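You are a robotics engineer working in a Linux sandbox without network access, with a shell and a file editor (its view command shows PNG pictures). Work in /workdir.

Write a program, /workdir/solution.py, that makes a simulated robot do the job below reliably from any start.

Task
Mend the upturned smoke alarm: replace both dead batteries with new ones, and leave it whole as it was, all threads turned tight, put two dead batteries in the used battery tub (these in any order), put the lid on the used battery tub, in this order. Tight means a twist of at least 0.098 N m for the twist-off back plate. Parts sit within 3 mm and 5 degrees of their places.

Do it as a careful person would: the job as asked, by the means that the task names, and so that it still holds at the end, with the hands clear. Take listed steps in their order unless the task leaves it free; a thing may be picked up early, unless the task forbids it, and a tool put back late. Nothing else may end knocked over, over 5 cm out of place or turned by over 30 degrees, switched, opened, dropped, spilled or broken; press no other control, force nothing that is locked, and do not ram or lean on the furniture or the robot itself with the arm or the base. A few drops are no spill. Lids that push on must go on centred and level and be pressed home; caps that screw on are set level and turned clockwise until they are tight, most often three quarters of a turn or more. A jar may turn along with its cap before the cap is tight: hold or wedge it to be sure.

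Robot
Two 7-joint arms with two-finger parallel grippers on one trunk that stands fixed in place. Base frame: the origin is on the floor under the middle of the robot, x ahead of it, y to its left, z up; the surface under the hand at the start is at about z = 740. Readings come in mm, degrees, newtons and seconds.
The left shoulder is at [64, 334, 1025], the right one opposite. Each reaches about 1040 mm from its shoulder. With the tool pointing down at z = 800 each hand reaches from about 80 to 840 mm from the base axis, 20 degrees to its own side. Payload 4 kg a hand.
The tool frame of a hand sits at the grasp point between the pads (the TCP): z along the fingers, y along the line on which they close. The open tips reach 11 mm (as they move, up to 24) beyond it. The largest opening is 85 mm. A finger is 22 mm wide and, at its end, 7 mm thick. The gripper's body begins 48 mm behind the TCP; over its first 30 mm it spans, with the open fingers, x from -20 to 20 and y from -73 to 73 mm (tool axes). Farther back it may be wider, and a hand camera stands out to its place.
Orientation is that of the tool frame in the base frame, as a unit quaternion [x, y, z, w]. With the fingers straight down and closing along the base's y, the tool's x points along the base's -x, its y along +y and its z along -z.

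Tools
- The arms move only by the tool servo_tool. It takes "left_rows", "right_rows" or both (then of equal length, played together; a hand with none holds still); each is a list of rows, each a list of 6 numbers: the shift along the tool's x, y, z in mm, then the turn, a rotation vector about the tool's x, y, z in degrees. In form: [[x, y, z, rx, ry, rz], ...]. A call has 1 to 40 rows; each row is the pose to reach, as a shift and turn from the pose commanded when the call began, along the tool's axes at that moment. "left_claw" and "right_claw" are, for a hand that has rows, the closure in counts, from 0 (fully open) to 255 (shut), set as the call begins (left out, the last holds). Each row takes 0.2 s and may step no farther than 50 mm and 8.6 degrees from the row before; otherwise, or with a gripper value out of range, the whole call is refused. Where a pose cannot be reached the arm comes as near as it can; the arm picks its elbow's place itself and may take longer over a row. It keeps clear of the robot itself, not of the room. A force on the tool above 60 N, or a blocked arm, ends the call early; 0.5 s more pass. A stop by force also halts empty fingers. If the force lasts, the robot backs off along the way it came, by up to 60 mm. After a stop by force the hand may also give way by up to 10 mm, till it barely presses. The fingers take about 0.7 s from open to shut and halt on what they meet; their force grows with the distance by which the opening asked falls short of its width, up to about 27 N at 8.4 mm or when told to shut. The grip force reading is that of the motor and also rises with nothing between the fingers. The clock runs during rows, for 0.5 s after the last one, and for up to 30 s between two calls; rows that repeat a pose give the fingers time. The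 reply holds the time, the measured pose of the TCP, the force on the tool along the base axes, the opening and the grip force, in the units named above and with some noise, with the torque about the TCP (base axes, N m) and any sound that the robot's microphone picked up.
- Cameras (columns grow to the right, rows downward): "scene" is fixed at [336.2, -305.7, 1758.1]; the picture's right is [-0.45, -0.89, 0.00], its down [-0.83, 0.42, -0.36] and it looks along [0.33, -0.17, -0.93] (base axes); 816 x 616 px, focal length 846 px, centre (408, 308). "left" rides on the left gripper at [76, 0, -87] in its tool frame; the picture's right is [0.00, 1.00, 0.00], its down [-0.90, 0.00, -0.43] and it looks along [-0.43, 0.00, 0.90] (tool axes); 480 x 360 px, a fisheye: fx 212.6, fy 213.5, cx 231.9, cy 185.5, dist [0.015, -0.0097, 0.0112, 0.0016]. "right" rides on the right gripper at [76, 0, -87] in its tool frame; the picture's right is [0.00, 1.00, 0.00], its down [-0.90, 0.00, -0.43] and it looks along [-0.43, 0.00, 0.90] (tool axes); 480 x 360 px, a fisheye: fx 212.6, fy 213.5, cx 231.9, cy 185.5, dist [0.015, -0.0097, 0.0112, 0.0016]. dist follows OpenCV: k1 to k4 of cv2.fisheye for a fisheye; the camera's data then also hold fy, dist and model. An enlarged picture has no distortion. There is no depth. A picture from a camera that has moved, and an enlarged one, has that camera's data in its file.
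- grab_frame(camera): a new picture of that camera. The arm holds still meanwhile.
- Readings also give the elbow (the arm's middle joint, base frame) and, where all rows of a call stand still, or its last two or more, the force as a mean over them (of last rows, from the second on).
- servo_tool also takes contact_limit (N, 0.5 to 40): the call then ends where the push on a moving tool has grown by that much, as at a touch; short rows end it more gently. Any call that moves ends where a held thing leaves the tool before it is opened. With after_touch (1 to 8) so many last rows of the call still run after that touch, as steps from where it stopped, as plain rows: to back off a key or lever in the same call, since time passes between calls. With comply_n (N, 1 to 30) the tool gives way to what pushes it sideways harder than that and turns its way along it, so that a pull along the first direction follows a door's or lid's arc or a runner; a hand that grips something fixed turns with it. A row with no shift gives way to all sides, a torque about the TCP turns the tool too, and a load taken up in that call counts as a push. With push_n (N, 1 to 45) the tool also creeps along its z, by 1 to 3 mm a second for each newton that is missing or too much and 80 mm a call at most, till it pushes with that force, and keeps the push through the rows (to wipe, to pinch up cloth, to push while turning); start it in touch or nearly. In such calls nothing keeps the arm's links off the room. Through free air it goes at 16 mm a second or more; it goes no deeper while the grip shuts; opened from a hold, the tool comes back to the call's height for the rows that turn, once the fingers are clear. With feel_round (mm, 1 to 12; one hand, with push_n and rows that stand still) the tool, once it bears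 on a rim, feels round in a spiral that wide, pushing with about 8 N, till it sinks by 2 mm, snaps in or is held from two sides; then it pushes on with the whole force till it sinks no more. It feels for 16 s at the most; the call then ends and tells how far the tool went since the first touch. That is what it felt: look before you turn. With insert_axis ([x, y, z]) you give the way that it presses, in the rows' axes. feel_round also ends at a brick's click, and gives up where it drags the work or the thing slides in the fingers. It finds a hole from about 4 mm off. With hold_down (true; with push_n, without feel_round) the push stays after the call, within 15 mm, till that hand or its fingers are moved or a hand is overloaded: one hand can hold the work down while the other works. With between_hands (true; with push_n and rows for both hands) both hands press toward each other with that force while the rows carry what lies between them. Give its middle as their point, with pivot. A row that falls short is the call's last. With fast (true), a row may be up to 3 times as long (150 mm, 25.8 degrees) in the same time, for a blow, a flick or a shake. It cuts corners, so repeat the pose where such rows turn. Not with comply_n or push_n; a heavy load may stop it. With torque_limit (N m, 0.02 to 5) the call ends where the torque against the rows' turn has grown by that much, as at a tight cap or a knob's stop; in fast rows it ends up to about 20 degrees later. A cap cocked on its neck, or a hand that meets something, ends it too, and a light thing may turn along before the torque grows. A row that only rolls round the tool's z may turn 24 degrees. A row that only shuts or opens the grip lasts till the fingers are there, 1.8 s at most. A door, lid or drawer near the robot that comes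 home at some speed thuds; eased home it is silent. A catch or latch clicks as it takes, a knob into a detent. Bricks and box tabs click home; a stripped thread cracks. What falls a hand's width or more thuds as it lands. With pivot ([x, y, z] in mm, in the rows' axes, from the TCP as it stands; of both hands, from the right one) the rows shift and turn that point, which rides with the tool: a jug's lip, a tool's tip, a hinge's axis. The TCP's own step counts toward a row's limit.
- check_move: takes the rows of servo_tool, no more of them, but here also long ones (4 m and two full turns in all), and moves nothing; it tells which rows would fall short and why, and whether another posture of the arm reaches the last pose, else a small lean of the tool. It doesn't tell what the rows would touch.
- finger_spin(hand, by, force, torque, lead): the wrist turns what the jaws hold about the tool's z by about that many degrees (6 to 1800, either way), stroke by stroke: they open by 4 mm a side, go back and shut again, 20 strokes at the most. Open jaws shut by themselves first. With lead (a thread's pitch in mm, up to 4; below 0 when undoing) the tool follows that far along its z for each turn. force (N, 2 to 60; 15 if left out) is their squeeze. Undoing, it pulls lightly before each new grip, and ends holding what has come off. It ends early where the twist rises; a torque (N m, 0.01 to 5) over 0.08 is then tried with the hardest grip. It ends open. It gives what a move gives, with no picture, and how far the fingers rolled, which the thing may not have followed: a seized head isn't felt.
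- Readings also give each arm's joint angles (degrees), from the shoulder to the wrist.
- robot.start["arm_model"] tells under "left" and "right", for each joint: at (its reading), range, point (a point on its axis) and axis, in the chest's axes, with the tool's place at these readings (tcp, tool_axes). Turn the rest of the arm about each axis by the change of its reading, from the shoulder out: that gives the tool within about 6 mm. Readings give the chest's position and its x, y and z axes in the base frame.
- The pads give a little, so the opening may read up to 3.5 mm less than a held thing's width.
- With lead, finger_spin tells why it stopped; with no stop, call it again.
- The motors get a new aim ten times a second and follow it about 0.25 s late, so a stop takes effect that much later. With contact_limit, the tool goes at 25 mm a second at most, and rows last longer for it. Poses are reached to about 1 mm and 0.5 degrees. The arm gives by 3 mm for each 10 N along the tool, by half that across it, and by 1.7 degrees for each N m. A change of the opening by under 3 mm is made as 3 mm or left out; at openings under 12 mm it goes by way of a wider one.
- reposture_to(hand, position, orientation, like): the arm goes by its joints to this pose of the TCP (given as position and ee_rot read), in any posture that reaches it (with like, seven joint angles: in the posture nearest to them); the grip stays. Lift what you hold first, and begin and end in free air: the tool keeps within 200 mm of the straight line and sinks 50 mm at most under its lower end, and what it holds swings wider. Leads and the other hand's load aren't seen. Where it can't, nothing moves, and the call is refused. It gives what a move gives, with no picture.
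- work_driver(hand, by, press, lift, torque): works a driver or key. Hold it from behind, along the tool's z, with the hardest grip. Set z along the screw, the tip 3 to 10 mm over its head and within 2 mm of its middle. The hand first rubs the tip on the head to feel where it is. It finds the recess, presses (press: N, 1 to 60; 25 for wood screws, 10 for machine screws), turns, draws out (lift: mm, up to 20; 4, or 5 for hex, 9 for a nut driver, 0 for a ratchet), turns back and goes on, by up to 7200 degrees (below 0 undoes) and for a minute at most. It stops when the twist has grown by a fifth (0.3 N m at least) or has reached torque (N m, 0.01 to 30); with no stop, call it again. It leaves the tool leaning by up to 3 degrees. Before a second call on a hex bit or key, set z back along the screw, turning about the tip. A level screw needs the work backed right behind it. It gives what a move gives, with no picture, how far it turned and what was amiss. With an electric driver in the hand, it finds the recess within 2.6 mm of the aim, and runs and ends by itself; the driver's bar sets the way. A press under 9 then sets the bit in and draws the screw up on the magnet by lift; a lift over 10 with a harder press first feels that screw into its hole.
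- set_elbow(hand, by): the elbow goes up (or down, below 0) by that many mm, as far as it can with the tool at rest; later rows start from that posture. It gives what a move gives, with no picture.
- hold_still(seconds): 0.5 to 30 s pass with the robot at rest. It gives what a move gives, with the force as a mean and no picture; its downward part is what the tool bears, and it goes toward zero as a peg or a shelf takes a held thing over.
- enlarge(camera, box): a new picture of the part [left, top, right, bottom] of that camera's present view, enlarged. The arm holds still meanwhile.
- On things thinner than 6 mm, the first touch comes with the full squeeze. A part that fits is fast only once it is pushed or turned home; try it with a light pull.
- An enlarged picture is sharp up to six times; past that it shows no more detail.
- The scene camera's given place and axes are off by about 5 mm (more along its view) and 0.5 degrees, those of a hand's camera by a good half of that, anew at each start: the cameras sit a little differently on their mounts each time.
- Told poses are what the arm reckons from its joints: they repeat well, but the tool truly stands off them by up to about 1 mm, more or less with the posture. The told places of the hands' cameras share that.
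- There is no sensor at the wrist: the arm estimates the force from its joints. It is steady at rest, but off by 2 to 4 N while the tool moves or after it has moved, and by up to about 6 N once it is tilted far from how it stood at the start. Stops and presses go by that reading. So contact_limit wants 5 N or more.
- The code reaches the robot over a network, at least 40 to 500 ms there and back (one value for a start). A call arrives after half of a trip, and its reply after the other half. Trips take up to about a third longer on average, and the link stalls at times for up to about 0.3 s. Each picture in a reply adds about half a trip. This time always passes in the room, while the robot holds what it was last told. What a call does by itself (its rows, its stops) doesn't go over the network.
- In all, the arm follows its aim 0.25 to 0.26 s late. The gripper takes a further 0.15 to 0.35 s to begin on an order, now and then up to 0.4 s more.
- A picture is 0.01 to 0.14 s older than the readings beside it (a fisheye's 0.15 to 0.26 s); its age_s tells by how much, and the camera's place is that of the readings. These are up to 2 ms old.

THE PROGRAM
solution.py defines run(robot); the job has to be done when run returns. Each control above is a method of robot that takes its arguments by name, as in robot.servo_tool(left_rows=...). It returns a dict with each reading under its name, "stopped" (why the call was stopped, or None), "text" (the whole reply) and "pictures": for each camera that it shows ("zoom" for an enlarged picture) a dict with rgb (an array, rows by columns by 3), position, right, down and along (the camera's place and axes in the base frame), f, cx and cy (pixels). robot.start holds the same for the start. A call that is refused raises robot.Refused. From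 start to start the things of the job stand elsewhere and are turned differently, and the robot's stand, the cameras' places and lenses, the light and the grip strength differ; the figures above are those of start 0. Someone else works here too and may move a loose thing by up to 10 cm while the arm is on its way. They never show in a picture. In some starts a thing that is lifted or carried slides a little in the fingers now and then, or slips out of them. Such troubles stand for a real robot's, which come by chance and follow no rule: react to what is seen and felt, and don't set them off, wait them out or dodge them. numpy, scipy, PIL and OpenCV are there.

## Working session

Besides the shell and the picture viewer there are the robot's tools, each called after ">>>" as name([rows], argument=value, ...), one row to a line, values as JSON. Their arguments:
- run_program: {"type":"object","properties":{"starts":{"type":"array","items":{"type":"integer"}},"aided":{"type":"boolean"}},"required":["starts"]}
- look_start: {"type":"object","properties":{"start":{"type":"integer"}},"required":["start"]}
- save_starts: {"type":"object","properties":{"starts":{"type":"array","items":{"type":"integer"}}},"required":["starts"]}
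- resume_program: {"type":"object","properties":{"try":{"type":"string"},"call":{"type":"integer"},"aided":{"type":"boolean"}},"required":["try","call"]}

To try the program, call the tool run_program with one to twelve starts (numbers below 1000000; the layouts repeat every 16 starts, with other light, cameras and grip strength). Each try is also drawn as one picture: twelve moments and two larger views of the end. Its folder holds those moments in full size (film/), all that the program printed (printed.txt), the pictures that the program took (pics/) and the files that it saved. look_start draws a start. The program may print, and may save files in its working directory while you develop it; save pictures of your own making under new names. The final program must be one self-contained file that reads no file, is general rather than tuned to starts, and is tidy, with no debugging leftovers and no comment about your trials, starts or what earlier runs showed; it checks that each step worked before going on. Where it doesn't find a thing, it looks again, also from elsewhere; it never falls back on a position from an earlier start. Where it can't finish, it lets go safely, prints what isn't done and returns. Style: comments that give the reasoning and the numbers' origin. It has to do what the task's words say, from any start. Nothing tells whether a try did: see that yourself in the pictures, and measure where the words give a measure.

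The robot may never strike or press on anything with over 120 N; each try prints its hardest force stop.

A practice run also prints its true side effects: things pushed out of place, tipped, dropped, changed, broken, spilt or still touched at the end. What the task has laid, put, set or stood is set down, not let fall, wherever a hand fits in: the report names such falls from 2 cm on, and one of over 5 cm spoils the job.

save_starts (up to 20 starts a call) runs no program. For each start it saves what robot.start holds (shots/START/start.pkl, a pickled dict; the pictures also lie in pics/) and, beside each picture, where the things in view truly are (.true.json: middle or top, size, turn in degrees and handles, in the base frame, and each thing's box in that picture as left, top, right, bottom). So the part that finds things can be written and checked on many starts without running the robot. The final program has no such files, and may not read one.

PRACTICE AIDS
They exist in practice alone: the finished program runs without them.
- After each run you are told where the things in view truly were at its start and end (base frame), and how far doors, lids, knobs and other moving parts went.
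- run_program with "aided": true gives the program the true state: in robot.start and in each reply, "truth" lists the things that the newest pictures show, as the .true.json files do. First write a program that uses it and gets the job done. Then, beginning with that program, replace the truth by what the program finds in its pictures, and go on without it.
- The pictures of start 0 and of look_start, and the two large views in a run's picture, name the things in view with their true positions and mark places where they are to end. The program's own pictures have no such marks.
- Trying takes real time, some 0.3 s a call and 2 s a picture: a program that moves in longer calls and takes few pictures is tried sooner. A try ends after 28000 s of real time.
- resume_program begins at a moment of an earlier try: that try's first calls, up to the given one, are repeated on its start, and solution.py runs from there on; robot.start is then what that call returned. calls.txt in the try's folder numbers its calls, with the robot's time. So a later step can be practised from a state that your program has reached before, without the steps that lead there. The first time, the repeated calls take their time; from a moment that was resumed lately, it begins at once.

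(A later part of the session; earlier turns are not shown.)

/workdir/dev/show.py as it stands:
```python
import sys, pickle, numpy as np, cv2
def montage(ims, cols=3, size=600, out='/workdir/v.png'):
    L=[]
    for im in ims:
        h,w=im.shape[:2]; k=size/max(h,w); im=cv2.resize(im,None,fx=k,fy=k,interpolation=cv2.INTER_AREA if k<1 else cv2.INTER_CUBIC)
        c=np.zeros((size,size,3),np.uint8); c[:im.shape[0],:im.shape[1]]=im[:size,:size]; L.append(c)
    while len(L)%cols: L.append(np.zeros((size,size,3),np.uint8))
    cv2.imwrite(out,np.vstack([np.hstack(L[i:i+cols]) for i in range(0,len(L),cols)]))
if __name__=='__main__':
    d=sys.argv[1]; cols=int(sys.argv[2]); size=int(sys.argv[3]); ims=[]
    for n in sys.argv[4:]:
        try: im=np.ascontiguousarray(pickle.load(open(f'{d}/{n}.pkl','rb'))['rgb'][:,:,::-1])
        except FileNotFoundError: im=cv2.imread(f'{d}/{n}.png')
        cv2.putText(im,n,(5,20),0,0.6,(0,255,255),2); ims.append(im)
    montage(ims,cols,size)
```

```bash
cd /workdir; tail -3 runs/009_start0/calls.txt; d=$(ls -d runs/* | tail -1); echo $d; cut -c1-200 $d/printed.txt | grep -v "tub lid\|'top'" | sed -n 1,110p;  python3 dev/show.py $d 4 450 freshover0 freshin0 one0 freshin1 one1 plateover plateon closed
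```

```text
79 102.5 s enlarge
80 105.6 s servo_tool
81 105.7 s enlarge
runs/010_start0
go       t 108.2 p [ 664.  -638.2  850. ] yaw 127.1 e [ 0.  -0.2  0. ] [0.1 0.2 0.1] F [-0.9 -1.1 -0.1] T [0.12, -0.06, 0.17] op 26.0 0.0  
go       t 109.2 p [ 664.  -638.2  789.8] yaw 127.1 e [ 0.  -0.2 -0.2] [0.1 0.2 0.1] F [-0.8  0.2  0.5] T [-0.05, 0.02, 0.01] op 26.0 0.2  
go       t 110.6 p [ 663.8 -638.2  771.3] yaw 127.1 e [-0.2 -0.2 -0.7] [-0.   0.3  0.1] F [-0.2 -0.9  0.6] T [0.04, 0.14, -0.05] op 26.0 0.1  
grip255  t 111.9 p [ 663.9 -638.2  771.7] yaw 127.1 e [-0.1 -0.2 -0.3] [0.1 0.2 0.1] F [-0.1 -1.1  0.7] T [0.05, 0.15, -0.07] op 14.0 26.8  
go       t 112.9 p [ 664.2 -639.1  850.3] yaw 127.1 e [ 0.2 -1.1  0.3] [-0.   0.3  0.1] F [ 0.1  1.4 -1.6] T [-0.09, 0.05, -0.13] op 14.0 27.2  
     [('fresh', [664.0, -639.0, 830.0], -53.0, 1), ('fresh', [702.0, -610.0, 751.0], 127.0, 0)]
go       t 114.9 p [ 685.9 -421.4  848.2] yaw 90.6 e [-0.4 -0.9  0.7] [0.1 0.1 0.1] F [-1.7  1.4  0.2] T [-0.2, -0.13, 0.01] op 14.0 27.2  
go       t 115.9 p [ 685.7 -420.8  822.7] yaw 90.8 e [-0.6 -0.3  0.2] [0.1 0.1 0.3] F [-0.8 -0.6 -1.2] T [0.11, -0.19, 0.12] op 14.0 26.8  
     [('fresh', [686.0, -421.0, 802.0], -89.0, 1), ('fresh', [702.0, -610.0, 751.0], 127.0, 0), ('uptur', [701.0, -420.0, 771.0], -89.0, 0)]
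go       t 117.3 p [ 685.8 -420.7  813.3] yaw 90.8 e [-0.5 -0.2 -0.2] [0.1 0.1 0.3] F [-0.4 -0.8 -0.5] T [-0.02, 0.01, 0.11] op 14.0 26.9  
in       t 118.1 p [ 685.9 -420.8  811.3] yaw 90.6 e [-0.4 -0.3 -0.2] [0.1 0.1 0.1] F [-0.5 -1.5 -0.5] T [0.06, -0.02, 0.06] op 14.0 26.6  
in       t 118.9 p [ 685.8 -420.8  809. ] yaw 90.6 e [-0.5 -0.3 -0.5] [0.1 0.1 0.1] F [-0.2 -1.6 -0.6] T [0.14, -0.07, 0.04] op 14.0 27.0  
in       t 119.7 p [ 685.7 -420.9  808.2] yaw 90.6 e [-0.6 -0.4  0.7] [0.1 0.1 0.1] F [ 0.2 -1.4 -0.6] T [0.18, -0.02, -0.05] op 14.0 26.2  
in       t 120.6 p [ 685.7 -420.7  805.5] yaw 90.6 e [-0.6 -0.2  0. ] [0.1 0.1 0.1] F [ 0.  -1.6 -0.6] T [0.13, -0.03, -0.06] op 14.0 26.3  
in       t 121.4 p [ 685.7 -420.8  803.9] yaw 90.8 e [-0.6 -0.3  0.4] [0.1 0.1 0.3] F [-0.2 -1.5  0.5] T [0.18, 0.12, -0.14] op 14.0 26.4  
in       t 122.2 p [ 685.8 -420.8  803.8] yaw 90.8 e [-0.5 -0.3  2.3] [0.2 0.  0.3] F [-0.8 -1.4  3.3] T [0.2, 0.17, -0.13] op 14.0 26.6  
in       t 123.0 p [ 685.8 -420.8  803.8] yaw 90.6 e [-0.5 -0.3  4.3] [0.2 0.  0.1] F [-2.1 -1.4  6. ] T [0.21, 0.2, -0.14] op 14.0 27.2  
in       t 123.8 p [ 685.9 -420.8  803.8] yaw 90.6 e [-0.4 -0.3  6.3] [0.2 0.  0.1] F [-3.4 -1.1  9. ] T [0.2, 0.2, -0.14] op 14.0 26.4  ['heard: snap']
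     [('fresh', [686.0, -421.0, 783.0], -89.0, 1), ('fresh', [702.0, -610.0, 751.0], 127.0, 0), ('uptur', [701.0, -420.0, 771.0], -89.0, 0)]
go       t 124.9 p [ 686.  -421.   804.1] yaw 90.6 e [-0.3 -0.5  0.3] [0.1 0.1 0.1] F [-0.1 -2.   1. ] T [0.19, 0.1, -0.15] op 14.0 27.4  
grip204  t 126.2 p [ 686.  -420.9  804.1] yaw 90.6 e [-0.3 -0.4  0.3] [0.1 0.1 0.1] F [ 0.3 -1.5  0.3] T [0.19, 0.12, -0.14] op 17.2 0.1  
go       t 127.2 p [ 686.1 -421.3  823.9] yaw 90.6 e [-0.2 -0.8  0.1] [0.2 0.  0.1] F [-0.1 -0.1 -0.9] T [-0.18, 0.02, 0.15] op 17.2 0.0  
go       t 128.7 p [ 699.  -420.7  849.9] yaw 90.2 e [-1.  -0.7 -0.1] [ 0.1 -0.2  0.2] F [-1.6  0.8 -0.8] T [0.09, -0.08, 0.1] op 60.4 0.0  
     [('fresh', [686.0, -421.0, 783.0], -89.0, 1), ('fresh', [702.0, -610.0, 751.0], 127.0, 0), ('uptur', [700.0, -420.0, 771.0], -89.0, 0)]
go       t 133.6 p [ 701.6 -556.1  849.8] yaw 245.3 e [ 0.17 -0.39 -0.2 ] [-0.1  0.1  0.3] F [-0.8  1.8 -0.6] T [-0.21, -0.01, 0.0] op 26.4 0.1  
go       t 135.8 p [ 701.9 -609.9  849.7] yaw 307.2 e [-0.1  0.1 -0.3] [0.1 0.2 0.2] F [ 0.   0.5 -2.1] T [0.08, 0.01, -0.01] op 26.4 0.0  
go       t 136.9 p [ 701.8 -610.4  790.5] yaw 307.0 e [-0.2 -0.4  0.5] [0.1 0.1 0. ] F [-0.4 -0.3  0.5] T [0.05, 0.01, 0.02] op 26.4 0.0  
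go       t 138.3 p [ 701.3 -610.2  772. ] yaw 307.0 e [-0.7 -0.2  0. ] [-0.   0.3  0. ] F [-0.7  0.1 -0.6] T [-0.18, -0.12, 0.13] op 26.4 0.1  
grip255  t 139.5 p [ 701.4 -610.2  772.4] yaw 307.0 e [-0.6 -0.2  0.4] [0.1 0.1 0. ] F [-0.7  0.1 -0.3] T [-0.19, -0.12, 0.14] op 14.0 26.6  
go       t 140.7 p [ 701.6 -610.6  849.3] yaw 307.1 e [-0.4 -0.6 -0.7] [0.1 0.2 0.1] F [-0.1  1.1 -1. ] T [-0.23, -0.09, -0.01] op 14.0 27.0  
     [('fresh', [686.0, -421.0, 783.0], -89.0, 1), ('fresh', [702.0, -611.0, 830.0], 127.0, 1)]
go       t 145.5 p [ 708.6 -474.4  848.5] yaw 152.6 e [-0.49  0.24  0.35] [-0.1  0.1  0.2] F [-1.9 -0.1 -1.1] T [-0.01, -0.18, -0.17] op 14.0 26.7  
go       t 147.7 p [ 711.5 -420.4  847.7] yaw 90.5 e [-0.42  0.1   0.29] [ 0.   0.2 -0. ] F [-1.1 -0.5 -1.3] T [-0.08, -0.03, 0.0] op 14.0 26.4  
go       t 148.7 p [ 712.6 -421.3  823.1] yaw 90.5 e [-0.63 -0.8   0.65] [ 0.1  0.3 -0. ] F [ 0.2  0.3 -0.5] T [-0.13, 0.19, 0.0] op 14.0 27.6  
     [('fresh', [686.0, -421.0, 783.0], -89.0, 1), ('fresh', [714.0, -421.0, 801.0], -90.0, 4), ('uptur', [700.0, -420.0, 771.0], -89.0, 0)]
go       t 150.1 p [ 713.5 -421.   813.8] yaw 90.6 e [-0.2  -0.5   0.34] [0.1 0.2 0.1] F [ 0.1  0.2 -0.7] T [0.09, 0.11, -0.03] op 14.0 27.4  
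in       t 150.9 p [ 712.9 -420.7  811.2] yaw 90.6 e [-0.91 -0.2  -0.26] [0.1 0.3 0.1] F [-0.5 -0.6 -1.1] T [0.17, -0.01, -0.23] op 14.0 26.8  
in       t 151.8 p [ 713.3 -420.8  809.5] yaw 90.6 e [-0.61 -0.3   0.04] [0.1 0.3 0.1] F [-0.5 -0.5 -0.5] T [0.08, 0.0, -0.09] op 14.0 26.7  
in       t 152.7 p [ 713.3 -420.8  807.4] yaw 90.6 e [-0.72 -0.3  -0.07] [0.1 0.3 0.1] F [-0.3 -0.6 -0.7] T [0.15, -0.03, 0.11] op 14.0 26.8  
in       t 153.5 p [ 713.5 -420.8  805.7] yaw 90.6 e [-0.62 -0.3   0.23] [0.1 0.2 0.1] F [-0.5 -0.6 -0.7] T [0.18, 0.17, 0.13] op 14.0 26.9  
in       t 154.3 p [ 713.6 -421.   804.3] yaw 90.5 e [-0.63 -0.5   0.83] [ 0.1  0.2 -0. ] F [-0.9 -0.4  0. ] T [0.17, 0.14, 0.08] op 14.0 26.9  
in       t 155.2 p [ 713.9 -421.   804.3] yaw 90.6 e [-0.43 -0.5   2.83] [0.1 0.2 0.1] F [-1.9 -0.4  3.7] T [0.23, 0.2, 0.08] op 14.0 27.3  
in       t 156.0 p [ 714.4 -421.   804.4] yaw 90.5 e [-0.04 -0.5   4.92] [ 0.2  0.1 -0. ] F [-2.8 -0.1  6. ] T [0.18, 0.2, 0.0] op 14.0 26.5  
in       t 156.8 p [ 714.5 -421.   804.4] yaw 90.5 e [-0.04 -0.5   6.92] [ 0.1  0.  -0. ] F [-3.3 -0.3  8.7] T [0.19, 0.18, 0.01] op 14.0 26.8  
in       t 157.6 p [ 714.6 -421.   804.3] yaw 90.5 e [-0.05 -0.5   8.82] [ 0.1  0.  -0. ] F [-4.6 -0.4 11.7] T [0.27, 0.2, -0.03] op 14.0 27.2  ['heard: snap']
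     [('fresh', [686.0, -421.0, 783.0], -89.0, 1), ('fresh', [716.0, -421.0, 783.0], -90.0, 4), ('uptur', [701.0, -420.0, 771.0], -90.0, 0)]
go       t 158.6 p [ 713.9 -420.5  804.6] yaw 90.5 e [-0.28  0.    0.32] [ 0.   0.1 -0. ] F [ 0.5 -0.6 -0.3] T [0.23, 0.21, 0.1] op 14.0 27.5  
grip204  t 159.9 p [ 713.9 -420.5  804.5] yaw 90.6 e [-0.28  0.    0.22] [0.1 0.2 0.2] F [-0.1 -0.5 -1.1] T [0.2, 0.17, 0.05] op 17.2 0.0  
go       t 161.2 p [ 712.9 -420.6  824.1] yaw 90.6 e [-0.24 -0.1  -0.15] [0.  0.2 0.1] F [-0.6  1.5 -0.4] T [-0.24, 0.0, -0.06] op 17.2 0.0  
go       t 162.6 p [ 698.8 -420.2  850.3] yaw 90.2 e [-1.2 -0.2  0.3] [0.2 0.1 0.2] F [-1.   0.9 -1.1] T [-0.2, -0.08, -0.05] op 60.0 0.0  
     [('fresh', [686.0, -421.0, 783.0], -90.0, 1), ('fresh', [715.0, -421.0, 783.0], -90.0, 4), ('uptur', [701.0, -420.0, 771.0], -90.0, 0)]
go       t 164.4 p [ 559.  -420.4  850.5] yaw 90.2 e [-1.  -0.4  0.5] [ 0.2 -0.   0.2] F [-1.3  0.5  0.5] T [-0.01, -0.19, -0.21] op 66.0 0.0  
go       t 165.4 p [ 559.5 -420.8  774.9] yaw 90.2 e [-0.5 -0.8 -0.1] [0.2 0.2 0.2] F [-1.6  0.4  0. ] T [-0.11, -0.17, 0.14] op 66.0 0.0  
go       t 166.6 p [ 558.9 -420.5  763.1] yaw 90.2 e [-1.1 -0.5 -0.2] [0.2 0.1 0.2] F [-1.   0.8 -0.6] T [-0.02, 0.01, 0.04] op 66.0 0.1  
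grip255  t 168.3 p [ 559.  -420.5  763.5] yaw 90.2 e [-1.  -0.5  0.2] [0.2 0.1 0.2] F [-0.9  0.8 -0.5] T [-0.02, 0.03, 0.04] op 54.0 26.9  
go       t 169.9 p [ 559.1 -420.4  850.7] yaw 90.2 e [-0.9 -0.4  0. ] [ 0.2 -0.1  0.2] F [-0.6 -0.4  1.3] T [-0.11, -0.03, -0.12] op 4.8 1.8 STOP (right hand): the held thing left the tool; the comman
go       t 171.5 p [ 700.1 -420.3  850.3] yaw 125.7 e [-0.7  0.   0.3] [0.2 0.2 0.2] F [-0.8 -0.3  0.2] T [0.05, -0.15, 0.12] op 0.0 21.9  
go       t 172.4 p [ 700.4 -420.8  829.3] yaw 125.6 e [-0.4 -0.5  1.3] [ 0.2 -0.1  0.1] F [-0.6 -0.1 -1.3] T [-0.12, -0.08, -0.03] op 0.0 22.1  
     [('twist', [558.0, -421.0, 744.0], -91.0, 0), ('uptur', [701.0, -420.0, 771.0], -90.0, 0)]
go       t 175.1 p [ 700.7 -420.6  812.7] yaw 125.6 e [-0.1 -0.3  0. ] [ 0.2 -0.1  0.1] F [-1.5  0.3 -0.4] T [-0.03, -0.06, 0.23] op 0.0 21.9 STOP (right hand): the force on the tool changed by as muc
go       t 175.9 p [ 700.9 -420.6  812.6] yaw 125.6 e [ 0.1 -0.3  2.9] [ 0.2 -0.2  0.1] F [-2.4  0.6  2.7] T [-0.05, -0.01, 0.23] op 0.0 22.2  
     [('twist', [558.0, -421.0, 744.0], -91.0, 0), ('uptur', [701.0, -420.0, 771.0], -90.0, 0)]
lock     t 177.5 p [ 700.8 -420.1  812.2] yaw 120.7 e [0.  0.2 2.5] [ 0.1 -0.6  0.2] F [-1.7  0.   2.3] T [-0.07, -0.11, 0.09] op 0.0 21.7  
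lock     t 178.9 p [ 700.8 -420.3  811.4] yaw 115.3 e [0.  0.  1.7] [ 0.3 -0.4 -0.2] F [-0.5 -0.6  1.8] T [-0.2, -0.23, 0.11] op 0.0 22.0  
lock     t 180.3 p [ 700.5 -420.3  810.9] yaw 110.7 e [-0.3  0.   1.2] [ 0.3 -0.2  0.2] F [-0.5 -0.2  1.7] T [0.1, 0.04, -0.07] op 0.0 21.3  
lock     t 181.8 p [ 700.3 -420.2  809.8] yaw 105.7 e [-0.5  0.1  0.1] [ 0.2 -0.3  0.2] F [-0.4  0.  -0.2] T [-0.02, -0.05, 0.01] op 0.0 21.8  
lock     t 183.2 p [ 699.9 -420.6  809.5] yaw 100.6 e [-0.9 -0.3 -0.2] [ 0.3 -0.2  0.1] F [ 0.   0.6 -1.3] T [-0.23, -0.05, -0.06] op 0.0 22.0  
lock     t 184.6 p [ 700.  -420.6  809.5] yaw 99.1 e [-0.8 -0.3 -0.2] [ 0.3 -0.2  0.1] F [-0.1  0.2 -0.8] T [-0.04, 0.08, 0.02] op 0.0 21.5  
lock     t 186.0 p [ 700.  -420.7  809.6] yaw 97.9 e [-0.8 -0.4 -0.1] [ 0.3 -0.2  0.4] F [-0.5  0.1 -0.5] T [-0.04, -0.07, 0.12] op 0.0 21.8  
     [('twist', [558.0, -421.0, 744.0], -91.0, 0), ('uptur', [701.0, -420.0, 771.0], -90.0, 0)]
lock     t 187.6 p [ 700.1 -420.6  809.7] yaw 96.0 e [-0.7 -0.3  0. ] [ 0.3 -0.4  0. ] F [-0.8 -0.7 -1. ] T [0.08, -0.08, 0.07] op 0.0 21.3  
lock     t 189.1 p [ 700.2 -420.6  809.7] yaw 94.5 e [-0.6 -0.3  0. ] [ 0.3 -0.4 -0. ] F [-0.8 -1.1 -1.6] T [0.0, 0.0, 0.03] op 0.0 21.6  
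     [('twist', [558.0, -421.0, 744.0], -91.0, 0), ('uptur', [701.0, -420.0, 771.0], -90.0, 0)]
lock     t 190.6 p [ 700.4 -421.   809.6] yaw 93.2 e [-0.4 -0.7 -0.1] [ 0.3 -0.4  0.2] F [-1.1 -1.1 -1.5] T [0.09, 0.02, 0.12] op 0.0 21.9  
lock     t 192.1 p [ 700.1 -419.9  809.4] yaw 91.5 e [-0.7  0.4 -0.3] [ 0.2 -0.4 -0. ] F [-1.3  0.2 -1.5] T [-0.11, 0.01, -0.09] op 0.0 21.9  
     [('twist', [558.0, -421.0, 744.0], -91.0, 0), ('uptur', [701.0, -420.0, 771.0], -90.0, 0)]
lock     t 193.7 p [ 700.2 -420.3  809.5] yaw 90.0 e [-0.6  0.  -0.2] [ 0.2 -0.4  0. ] F [-0.8  0.1 -0.9] T [-0.12, 0.1, -0.06] op 0.0 21.8  
lock     t 195.1 p [ 700.2 -420.3  809.5] yaw 88.5 e [-0.6  0.  -0.2] [ 0.2 -0.4  0. ] F [-0.5 -0.3 -0.9] T [0.08, -0.02, -0.04] op 0.0 21.9  
     [('twist', [558.0, -421.0, 744.0], -91.0, 0), ('uptur', [701.0, -420.0, 771.0], -90.0, 0)]
lock     t 196.7 p [ 699.9 -420.6  809.2] yaw 87.2 e [-0.9 -0.3 -0.5] [ 0.4 -0.1  0.2] F [-0.3 -0.1 -0.8] T [0.02, 0.07, -0.12] op 0.0 21.7  
lock     t 198.1 p [ 700.  -420.9  809.3] yaw 85.5 e [-0.8 -0.6 -0.4] [ 0.4 -0.3  0. ] F [-0.3  0.1 -1. ] T [0.1, 0.11, -0.14] op 0.0 21.9  
     [('twist', [558.0, -421.0, 744.0], -91.0, 0), ('uptur', [701.0, -420.0, 771.0], -90.0, 0)]
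lock     t 199.7 p [ 700.  -420.9  809.3] yaw 84.2 e [-0.8 -0.6 -0.4] [ 0.4 -0.3  0.2] F [ 0.   0.7 -0.7] T [-0.08, 0.06, -0.06] op 0.0 22.4  
lock     t 201.2 p [ 700.  -421.   809.3] yaw 82.6 e [-0.8 -0.7 -0.4] [ 0.4 -0.3  0.1] F [-0.2  0.3 -0.8] T [-0.03, 0.01, -0.13] op 0.0 21.7  
     [('twist', [558.0, -421.0, 744.0], -91.0, 0), ('uptur', [701.0, -420.0, 771.0], -90.0, 0)]
lock     t 202.8 p [ 700.  -420.9  809.5] yaw 81.1 e [-0.8 -0.6 -0.2] [ 0.4 -0.3  0.1] F [ 0.2 -0.5 -1.2] T [-0.13, 0.04, -0.02] op 0.0 21.5  
lock     t 204.2 p [ 700.1 -420.8  809.6] yaw 79.6 e [-0.7 -0.5 -0.1] [ 0.4 -0.3  0.1] F [ 0.  -0.9 -1.3] T [0.07, 0.27, 0.05] op 0.0 22.3  
     [('twist', [558.0, -421.0, 744.0], -91.0, 0), ('uptur', [701.0, -420.0, 771.0], -90.0, 0)]
lock     t 205.8 p [ 700.1 -420.8  809.6] yaw 78.1 e [-0.7 -0.5 -0.1] [ 0.4 -0.3  0.1] F [ 0.7 -1.1 -1.2] T [0.19, 0.25, -0.08] op 0.0 22.0  
lock     t 207.2 p [ 700.2 -420.9  809.7] yaw 76.7 e [-0.6 -0.6  0. ] [ 0.4 -0.3  0.2] F [ 0.5 -1.2 -1.5] T [0.23, 0.15, 0.02] op 0.0 22.0  
     [('twist', [558.0, -421.0, 744.0], -91.0, 0), ('uptur', [701.0, -420.0, 771.0], -90.0, 0)]
lock     t 208.8 p [ 700.1 -419.9  810.1] yaw 75.0 e [-0.7  0.4  0.4] [ 0.4 -0.3  0. ] F [ 0.  -0.7 -0.7] T [0.24, 0.23, 0.05] op 0.0 22.5  
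grip69   t 210.4 p [ 699.6 -420.4  808.9] yaw 75.2 e [-1.2 -0.1 -0.8] [0.  0.2 0.2] F [-1.  -0.1 -1.5] T [-0.08, 0.16, -0.09] op 61.6 0.0  
go       t 211.5 p [ 699.  -420.2  850.1] yaw 90.2 e [-1.  -0.2  0.1] [ 0.2 -0.2  0.2] F [-0.1  0.1  0.9] T [0.11, 0.17, 0.0] op 62.4 0.1  
     [('twist', [558.0, -421.0, 744.0], -91.0, 0), ('uptur', [700.0, -420.0, 771.0], -89.0, 0)]
```

```bash
cd /workdir; ls; ls dev runs; cat dev/base.py; cat dev/ortho.py; cat dev/show.py
```

```text
dev
m0.png
m1.png
m2.png
m3.png
pics
runs
shots
solution.py
start0
v.png
dev:
base.py
f.py
ortho.py
show.py

runs:
002_start0
003_start0
004_start0
005_start6
006_start0
007_start0
008_start0
009_start0
010_start0
import numpy as np, cv2, pickle, time
from scipy.spatial.transform import Rotation as Rot
np.set_printoptions(suppress=True, precision=2, linewidth=200)
FLIP = np.diag([-1.0, 1.0, -1.0])
def rz(a): return Rot.from_euler('z', a, degrees=True).as_matrix()
def rv(v): return Rot.from_rotvec(v, degrees=True).as_matrix()
def lg(R): return Rot.from_matrix(R).as_rotvec(degrees=True)
def down(yaw, tilt=0.0):
    return rz(yaw) @ FLIP @ rv([0, tilt, 0])
def yaw_of(R):
    q = Rot.from_matrix(R @ FLIP).as_quat()
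    return (np.degrees(2 * np.arctan2(q[2], q[3])) + 25) % 360 - 25

class Arm:
    def __init__(s, robot, hand='right'):
        s.r = robot; s.h = hand; s.last = robot.start; s.p = s.pos(); s.R = s.rot()
    def pos(s): return np.array(s.last[s.h + '_position'], float)
    def rot(s): return Rot.from_quat(s.last[s.h + '_ee_rot']).as_matrix()
    def F(s): return np.array(s.last[s.h + '_ft_force'], float)
    def show(s, tag=''):
        L = s.last; h = s.h
        extra = [l for l in L['text'].split('\n') if not l.startswith(('left', 'right', 'chest', 'clock', 'stopped'))]
        print('%-8s t %.1f' % (tag, L['clock']), 'p', s.pos(), 'yaw %.1f' % yaw_of(s.rot()), 'e', s.pos() - s.p, np.round(lg(s.rot() @ s.R.T), 1), 'F', s.F(), 'T', L[h+'_ft_torque'], 'op', L[h+'_opening'], L[h+'_grasp_force'], 'STOP ' + L['stopped'][17:150] if L['stopped'] else '', extra or '')
    def play(s, poses, claw=None, tag='go', **k):
        rows = [list(map(float, np.r_[s.R.T @ (p - s.p), lg(s.R.T @ R)])) for p, R in poses]
        a = {s.h + '_rows': rows}
        if claw is not None: a[s.h + '_claw'] = int(claw)
        s.last = s.r.servo_tool(**a, **k)
        p, R = poses[-1]
        if s.last['stopped'] or 'push_n' in k:
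            d = p - s.p
            if 'push_n' in k: s.p = p + R[:, 2] * ((s.pos() - p) @ R[:, 2]); s.R = R
            elif np.linalg.norm(d) > 0.5:
                t = (s.pos() - s.p) @ d / (d @ d); s.p = s.p + t * d; s.R = s.R @ rv(t * lg(s.R.T @ R))
            else:
                w = lg(s.R.T @ R); t = lg(s.R.T @ s.rot()) @ w / max(w @ w, 1e-9); s.R = s.R @ rv(t * w)
        else: s.p, s.R = p, R
        s.show(tag)
    def go(s, p, R=None, claw=None, step=40.0, ang=8.0, tag='go', hold=0, **k):
        if R is None: R = s.R
        p = np.array(p, float); p0, R0 = s.p, s.R
        y0, y1 = yaw_of(R0), yaw_of(R)
        A = rz(-y0) @ R0; w = lg(A.T @ rz(-y1) @ R)
        n = max(1, int(np.ceil(max(np.linalg.norm(p - p0) / step, (abs(y1 - y0) + np.linalg.norm(w)) / ang))))
        poses = [(p0 + (p - p0) * t, rz(y0 + (y1 - y0) * t) @ A @ rv(w * t)) for t in np.arange(1, n + 1) / n]
        poses += [poses[-1]] * hold
        m = 20 if abs(y1 - y0) > 160 else 40
        for i in range(0, len(poses), m):
            s.play(poses[i:i + m], claw, tag, **k)
            if s.last['stopped']: break
        return s.last
    def rel(s, d=(0,0,0), yaw=0, **k): return s.go(s.p + d, rz(yaw) @ s.R, **k)
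    def grip(s, claw): s.play([(s.p, s.R)], claw, 'grip%d' % claw)
    def save(s, pic, name):
        pickle.dump(dict(pic, tcp=s.pos(), R=s.rot(), opening=s.last[s.h + '_opening'], truth=s.tr), open(name + '.pkl', 'wb'))
    def frame(s, cam, name):
        r = s.r.grab_frame(camera=cam); s.tr = r.get('truth'); s.save(r['pictures'][cam], name); return r['pictures'][cam]
    def zoom(s, cam, box, name):
        r = s.r.enlarge(camera=cam, box=[int(b) for b in box]); s.tr = r.get('truth'); s.save(r['pictures']['zoom'], name); return r['pictures']['zoom']
    def look(s, c, half, name):
        pic = dict(s.r.start['pictures'][s.h]) if s.h in s.r.start['pictures'] else dict(f=212.6, fy=213.5, cx=231.9, cy=185.5, dist=[0.015, -0.0097, 0.0112, 0.0016], model='fisheye')
        R = s.rot(); pic.update(position=s.pos() + R @ [76, 0, -87], right=R[:, 1], down=R @ [-0.9022, 0, -0.4313], along=R @ [-0.4313, 0, 0.9022])
        u = project(pic, c)
        return s.zoom(s.h, [max(u[0]-half,0), max(u[1]-half,0), min(u[0]+half,480), min(u[1]+half,360)], name)
    def say(s, *names):
        for t in s.tr or []:
            if any(n in t['name'] for n in names): print('   TRUE', t)

def project(pic, P):
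    d = np.asarray(P, float) - pic['position']
    x, y, z = d @ pic['right'], d @ pic['down'], d @ pic['along']
    if pic.get('model') == 'fisheye':
        r = np.hypot(x, y); th = np.arctan2(r, z); k = pic['dist']
        td = th * (1 + k[0]*th**2 + k[1]*th**4 + k[2]*th**6 + k[3]*th**8)
        sc = td / np.maximum(r, 1e-9)
        return np.stack([pic['cx'] + pic['f'] * x * sc, pic['cy'] + pic['fy'] * y * sc], -1)
    return np.stack([pic['cx'] + pic['f'] * x / z, pic['cy'] + pic.get('fy', pic['f']) * y / z], -1)
def claw(w): return int(np.clip(round((85.4 - w) / 0.337), 0, 255))
def tip(w): return 11 + np.sqrt(57.5**2 - (37 - (85 - w) / 2)**2) - 44
def truth(r, name): return [t for t in r.get('truth', []) if t['name'] == name and 'centre' in t]
import sys, pickle, numpy as np, cv2
sys.path.insert(0,'/workdir/dev')
from base import project
def ortho(pic, c, half=60, res=8, yaw=0, grid=True):
    """top view, picture up = +x (turned by yaw), left = +y"""
    n=int(2*half*res)
    g=(np.arange(n)+0.5)/res-half
    X,Y=np.meshgrid(-g,-g,indexing='ij')
    a=np.radians(yaw)
    P=np.stack([c[0]+X*np.cos(a)-Y*np.sin(a),c[1]+X*np.sin(a)+Y*np.cos(a),np.full_like(X,c[2])],-1)
    uv=project(pic,P).astype(np.float32)
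    im=cv2.remap(np.ascontiguousarray(pic['rgb'][:,:,::-1]),uv[...,0]-0.5,uv[...,1]-0.5,cv2.INTER_CUBIC)
    if grid:
        ov=im.copy()
        for k in range(-int(half//10)*10,int(half)+1,10):
            p=int((half-k)*res)
            cv2.line(ov,(p,0),(p,n),(0,255,255) if k else (0,0,255),1); cv2.line(ov,(0,p),(n,p),(0,255,255) if k else (0,0,255),1)
        im=cv2.addWeighted(im,0.7,ov,0.3,0)
        for k in range(-int(half//10)*10,int(half)+1,10):
            p=int((half-k)*res)
            cv2.putText(im,str(k),(p+2,12),0,0.4,(0,255,255)); cv2.putText(im,str(k),(2,p-2),0,0.4,(0,255,255))
    return im
def load(f): return pickle.load(open(f,'rb'))
import sys, pickle, numpy as np, cv2
def montage(ims, cols=3, size=600, out='/workdir/v.png'):
    L=[]
    for im in ims:
        h,w=im.shape[:2]; k=size/max(h,w); im=cv2.resize(im,None,fx=k,fy=k,interpolation=cv2.INTER_AREA if k<1 else cv2.INTER_CUBIC)
        c=np.zeros((size,size,3),np.uint8); c[:im.shape[0],:im.shape[1]]=im[:size,:size]; L.append(c)
    while len(L)%cols: L.append(np.zeros((size,size,3),np.uint8))
    cv2.imwrite(out,np.vstack([np.hstack(L[i:i+cols]) for i in range(0,len(L),cols)]))
if __name__=='__main__':
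    d=sys.argv[1]; cols=int(sys.argv[2]); size=int(sys.argv[3]); ims=[]
    for n in sys.argv[4:]:
        try: im=np.ascontiguousarray(pickle.load(open(f'{d}/{n}.pkl','rb'))['rgb'][:,:,::-1])
        except FileNotFoundError: im=cv2.imread(f'{d}/{n}.png')
        cv2.putText(im,n,(5,20),0,0.6,(0,255,255),2); ims.append(im)
    montage(ims,cols,size)
```

```bash
cd /workdir; cat solution.py | tail -120; cat runs/010_start0/calls.txt | tail -40
```

```text
def lg(R): return Rot.from_matrix(R).as_rotvec(degrees=True)
def down(yaw, tilt=0.0):
    return rz(yaw) @ FLIP @ rv([0, tilt, 0])
def yaw_of(R):
    q = Rot.from_matrix(R @ FLIP).as_quat()
    return (np.degrees(2 * np.arctan2(q[2], q[3])) + 25) % 360 - 25

class Arm:
    def __init__(s, robot, hand='right'):
        s.r = robot; s.h = hand; s.last = robot.start; s.p = s.pos(); s.R = s.rot()
    def pos(s): return np.array(s.last[s.h + '_position'], float)
    def rot(s): return Rot.from_quat(s.last[s.h + '_ee_rot']).as_matrix()
    def F(s): return np.array(s.last[s.h + '_ft_force'], float)
    def show(s, tag=''):
        L = s.last; h = s.h
        extra = [l for l in L['text'].split('\n') if not l.startswith(('left', 'right', 'chest', 'clock', 'stopped'))]
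        print('%-8s t %.1f' % (tag, L['clock']), 'p', s.pos(), 'yaw %.1f' % yaw_of(s.rot()), 'e', s.pos() - s.p, np.round(lg(s.rot() @ s.R.T), 1), 'F', s.F(), 'T', L[h+'_ft_torque'], 'op', L[h+'_opening'], L[h+'_grasp_force'], 'STOP ' + L['stopped'][17:150] if L['stopped'] else '', extra or '')
    def play(s, poses, claw=None, tag='go', **k):
        rows = [list(map(float, np.r_[s.R.T @ (p - s.p), lg(s.R.T @ R)])) for p, R in poses]
        a = {s.h + '_rows': rows}
        if claw is not None: a[s.h + '_claw'] = int(claw)
        s.last = s.r.servo_tool(**a, **k)
        p, R = poses[-1]
        if s.last['stopped'] or 'push_n' in k:
            d = p - s.p
            if 'push_n' in k: s.p = p + R[:, 2] * ((s.pos() - p) @ R[:, 2]); s.R = R
            elif np.linalg.norm(d) > 0.5:
                t = (s.pos() - s.p) @ d / (d @ d); s.p = s.p + t * d; s.R = s.R @ rv(t * lg(s.R.T @ R))
            else:
                w = lg(s.R.T @ R); t = lg(s.R.T @ s.rot()) @ w / max(w @ w, 1e-9); s.R = s.R @ rv(t * w)
        else: s.p, s.R = p, R
        s.show(tag)
    def go(s, p, R=None, claw=None, step=40.0, ang=8.0, tag='go', hold=0, **k):
        if R is None: R = s.R
        p = np.array(p, float); p0, R0 = s.p, s.R
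        y0, y1 = yaw_of(R0), yaw_of(R)
        A = rz(-y0) @ R0; w = lg(A.T @ rz(-y1) @ R)
        n = max(1, int(np.ceil(max(np.linalg.norm(p - p0) / step, (abs(y1 - y0) + np.linalg.norm(w)) / ang))))
        poses = [(p0 + (p - p0) * t, rz(y0 + (y1 - y0) * t) @ A @ rv(w * t)) for t in np.arange(1, n + 1) / n]
        poses += [poses[-1]] * hold
        m = 20 if abs(y1 - y0) > 160 else 40
        for i in range(0, len(poses), m):
            s.play(poses[i:i + m], claw, tag, **k)
            if s.last['stopped']: break
        return s.last
    def rel(s, d=(0,0,0), yaw=0, **k): return s.go(s.p + d, rz(yaw) @ s.R, **k)
    def grip(s, claw): s.play([(s.p, s.R)], claw, 'grip%d' % claw)
    def save(s, pic, name):
        pickle.dump(dict(pic, tcp=s.pos(), R=s.rot(), opening=s.last[s.h + '_opening'], truth=s.tr), open(name + '.pkl', 'wb'))
    def frame(s, cam, name):
        r = s.r.grab_frame(camera=cam); s.tr = r.get('truth'); s.save(r['pictures'][cam], name); return r['pictures'][cam]
    def zoom(s, cam, box, name):
        r = s.r.enlarge(camera=cam, box=[int(b) for b in box]); s.tr = r.get('truth'); s.save(r['pictures']['zoom'], name); return r['pictures']['zoom']
    def look(s, c, half, name):
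        pic = dict(s.r.start['pictures'][s.h]) if s.h in s.r.start['pictures'] else dict(f=212.6, fy=213.5, cx=231.9, cy=185.5, dist=[0.015, -0.0097, 0.0112, 0.0016], model='fisheye')
        R = s.rot(); pic.update(position=s.pos() + R @ [76, 0, -87], right=R[:, 1], down=R @ [-0.9022, 0, -0.4313], along=R @ [-0.4313, 0, 0.9022])
        u = project(pic, c)
        return s.zoom(s.h, [max(u[0]-half,0), max(u[1]-half,0), min(u[0]+half,480), min(u[1]+half,360)], name)
    def say(s, *names):
        for t in s.tr or []:
            if any(n in t['name'] for n in names): print('   TRUE', t)

def project(pic, P):
    d = np.asarray(P, float) - pic['position']
    x, y, z = d @ pic['right'], d @ pic['down'], d @ pic['along']
    if pic.get('model') == 'fisheye':
        r = np.hypot(x, y); th = np.arctan2(r, z); k = pic['dist']
        td = th * (1 + k[0]*th**2 + k[1]*th**4 + k[2]*th**6 + k[3]*th**8)
        sc = td / np.maximum(r, 1e-9)
        return np.stack([pic['cx'] + pic['f'] * x * sc, pic['cy'] + pic['fy'] * y * sc], -1)
    return np.stack([pic['cx'] + pic['f'] * x / z, pic['cy'] + pic.get('fy', pic['f']) * y / z], -1)
def claw(w): return int(np.clip(round((85.4 - w) / 0.337), 0, 255))
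def tip(w): return 11 + np.sqrt(57.5**2 - (37 - (85 - w) / 2)**2) - 44
def truth(r, name): return [t for t in r.get('truth', []) if t['name'] == name and 'centre' in t]

def run(robot):
    a = Arm(robot)
    a.p = np.array([700,-420,850.]); a.R = down(180)
    def tr(*n): print('    ', [(t['name'][:5], t['centre'], t['yaw'], t['tilt']) for t in a.tr if 'centre' in t and any(m in t['name'] for m in n)])
    for k, (f, yaw, x) in enumerate((([664,-638], 127, 686.3), ([702,-610], 307, 715.3))):
        a.go([*f,850], down(yaw), claw=claw(26))
        a.go([*f,790])
        a.go([*f,751+24.5-3.5], step=5)
        a.grip(255)
        a.go([*f,850])
        a.look(a.p - [0,0,20], 60, 'freshheld%d' % k); tr('fresh')
        R = rv([0, 0 if k == 0 else -3, 0]) @ down(90.5); z = R[:, 2]
        b = np.array([x, -420.5, 783.])
        at = lambda d: b - z * (24.5 - d)
        a.go(at(-40), R)
        a.go(at(-15))
        a.look(b, 70, 'freshover%d' % k); tr('fresh', 'alarm')
        a.go(at(-6), step=3)
        for i in range(22):
            a.rel(z * 2, tag='in')
            if a.F()[2] > 22 or 'heard' in a.last['text']: break
        a.look(b, 70, 'freshin%d' % k); tr('fresh', 'alarm')
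        a.go(a.p + z * ((a.pos() - a.p) @ z))
        a.grip(claw(16.5))
        a.rel(-z * 20, step=10)
        a.go([700,-420,850], down(90), claw=claw(60))
        a.look([700,-420,790], 70, 'one%d' % k); tr('fresh', 'alarm')
    a.go([560,-420,850], down(90), claw=claw(66))
    a.go([560,-420,775])
    a.go([560,-420,763.3], step=4)
    a.grip(255)
    a.go([560,-420,850])
    a.go([700.8,-420.3,850], down(125.5))
    a.go([700.8,-420.3,828])
    a.look([700,-420,790], 100, 'plateover'); tr('plate', 'alarm')
    a.rel([0,0,-25], contact_limit=6, step=3)
    a.rel([0,0,-3])
    a.look([700,-420,790], 100, 'plateon'); tr('plate', 'alarm')
    for i in range(22):
        a.rel(yaw=-5 if i < 5 else -1.5, hold=3, tag='lock')
        if i > 5 and i % 2 == 0: a.frame('right', 'x'); tr('plate', 'alarm')
        if 'heard' in a.last['text'] and i > 3 and 'crack' in a.last['text']: break
    a.grip(claw(62))
    a.go([700,-420,850], down(90))
    a.look([700,-420,790], 70, 'closed'); tr('plate', 'alarm')
137 169.9 s servo_tool
138 171.5 s servo_tool
139 172.4 s servo_tool
140 172.6 s enlarge
141 175.1 s servo_tool
142 175.9 s servo_tool
143 176.0 s enlarge
144 177.5 s servo_tool
145 178.9 s servo_tool
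146 180.3 s servo_tool
147 181.8 s servo_tool
148 183.2 s servo_tool
149 184.6 s servo_tool
150 186.0 s servo_tool
151 186.1 s grab_frame
152 187.6 s servo_tool
153 189.1 s servo_tool
154 189.2 s grab_frame
155 190.6 s servo_tool
156 192.1 s servo_tool
157 192.2 s grab_frame
158 193.7 s servo_tool
159 195.1 s servo_tool
160 195.2 s grab_frame
161 196.7 s servo_tool
162 198.1 s servo_tool
163 198.2 s grab_frame
164 199.7 s servo_tool
165 201.2 s servo_tool
166 201.3 s grab_frame
167 202.8 s servo_tool
168 204.2 s servo_tool
169 204.3 s grab_frame
170 205.8 s servo_tool
171 207.2 s servo_tool
172 207.3 s grab_frame
173 208.8 s servo_tool
174 210.4 s servo_tool
175 211.5 s servo_tool
176 211.6 s enlarge
```

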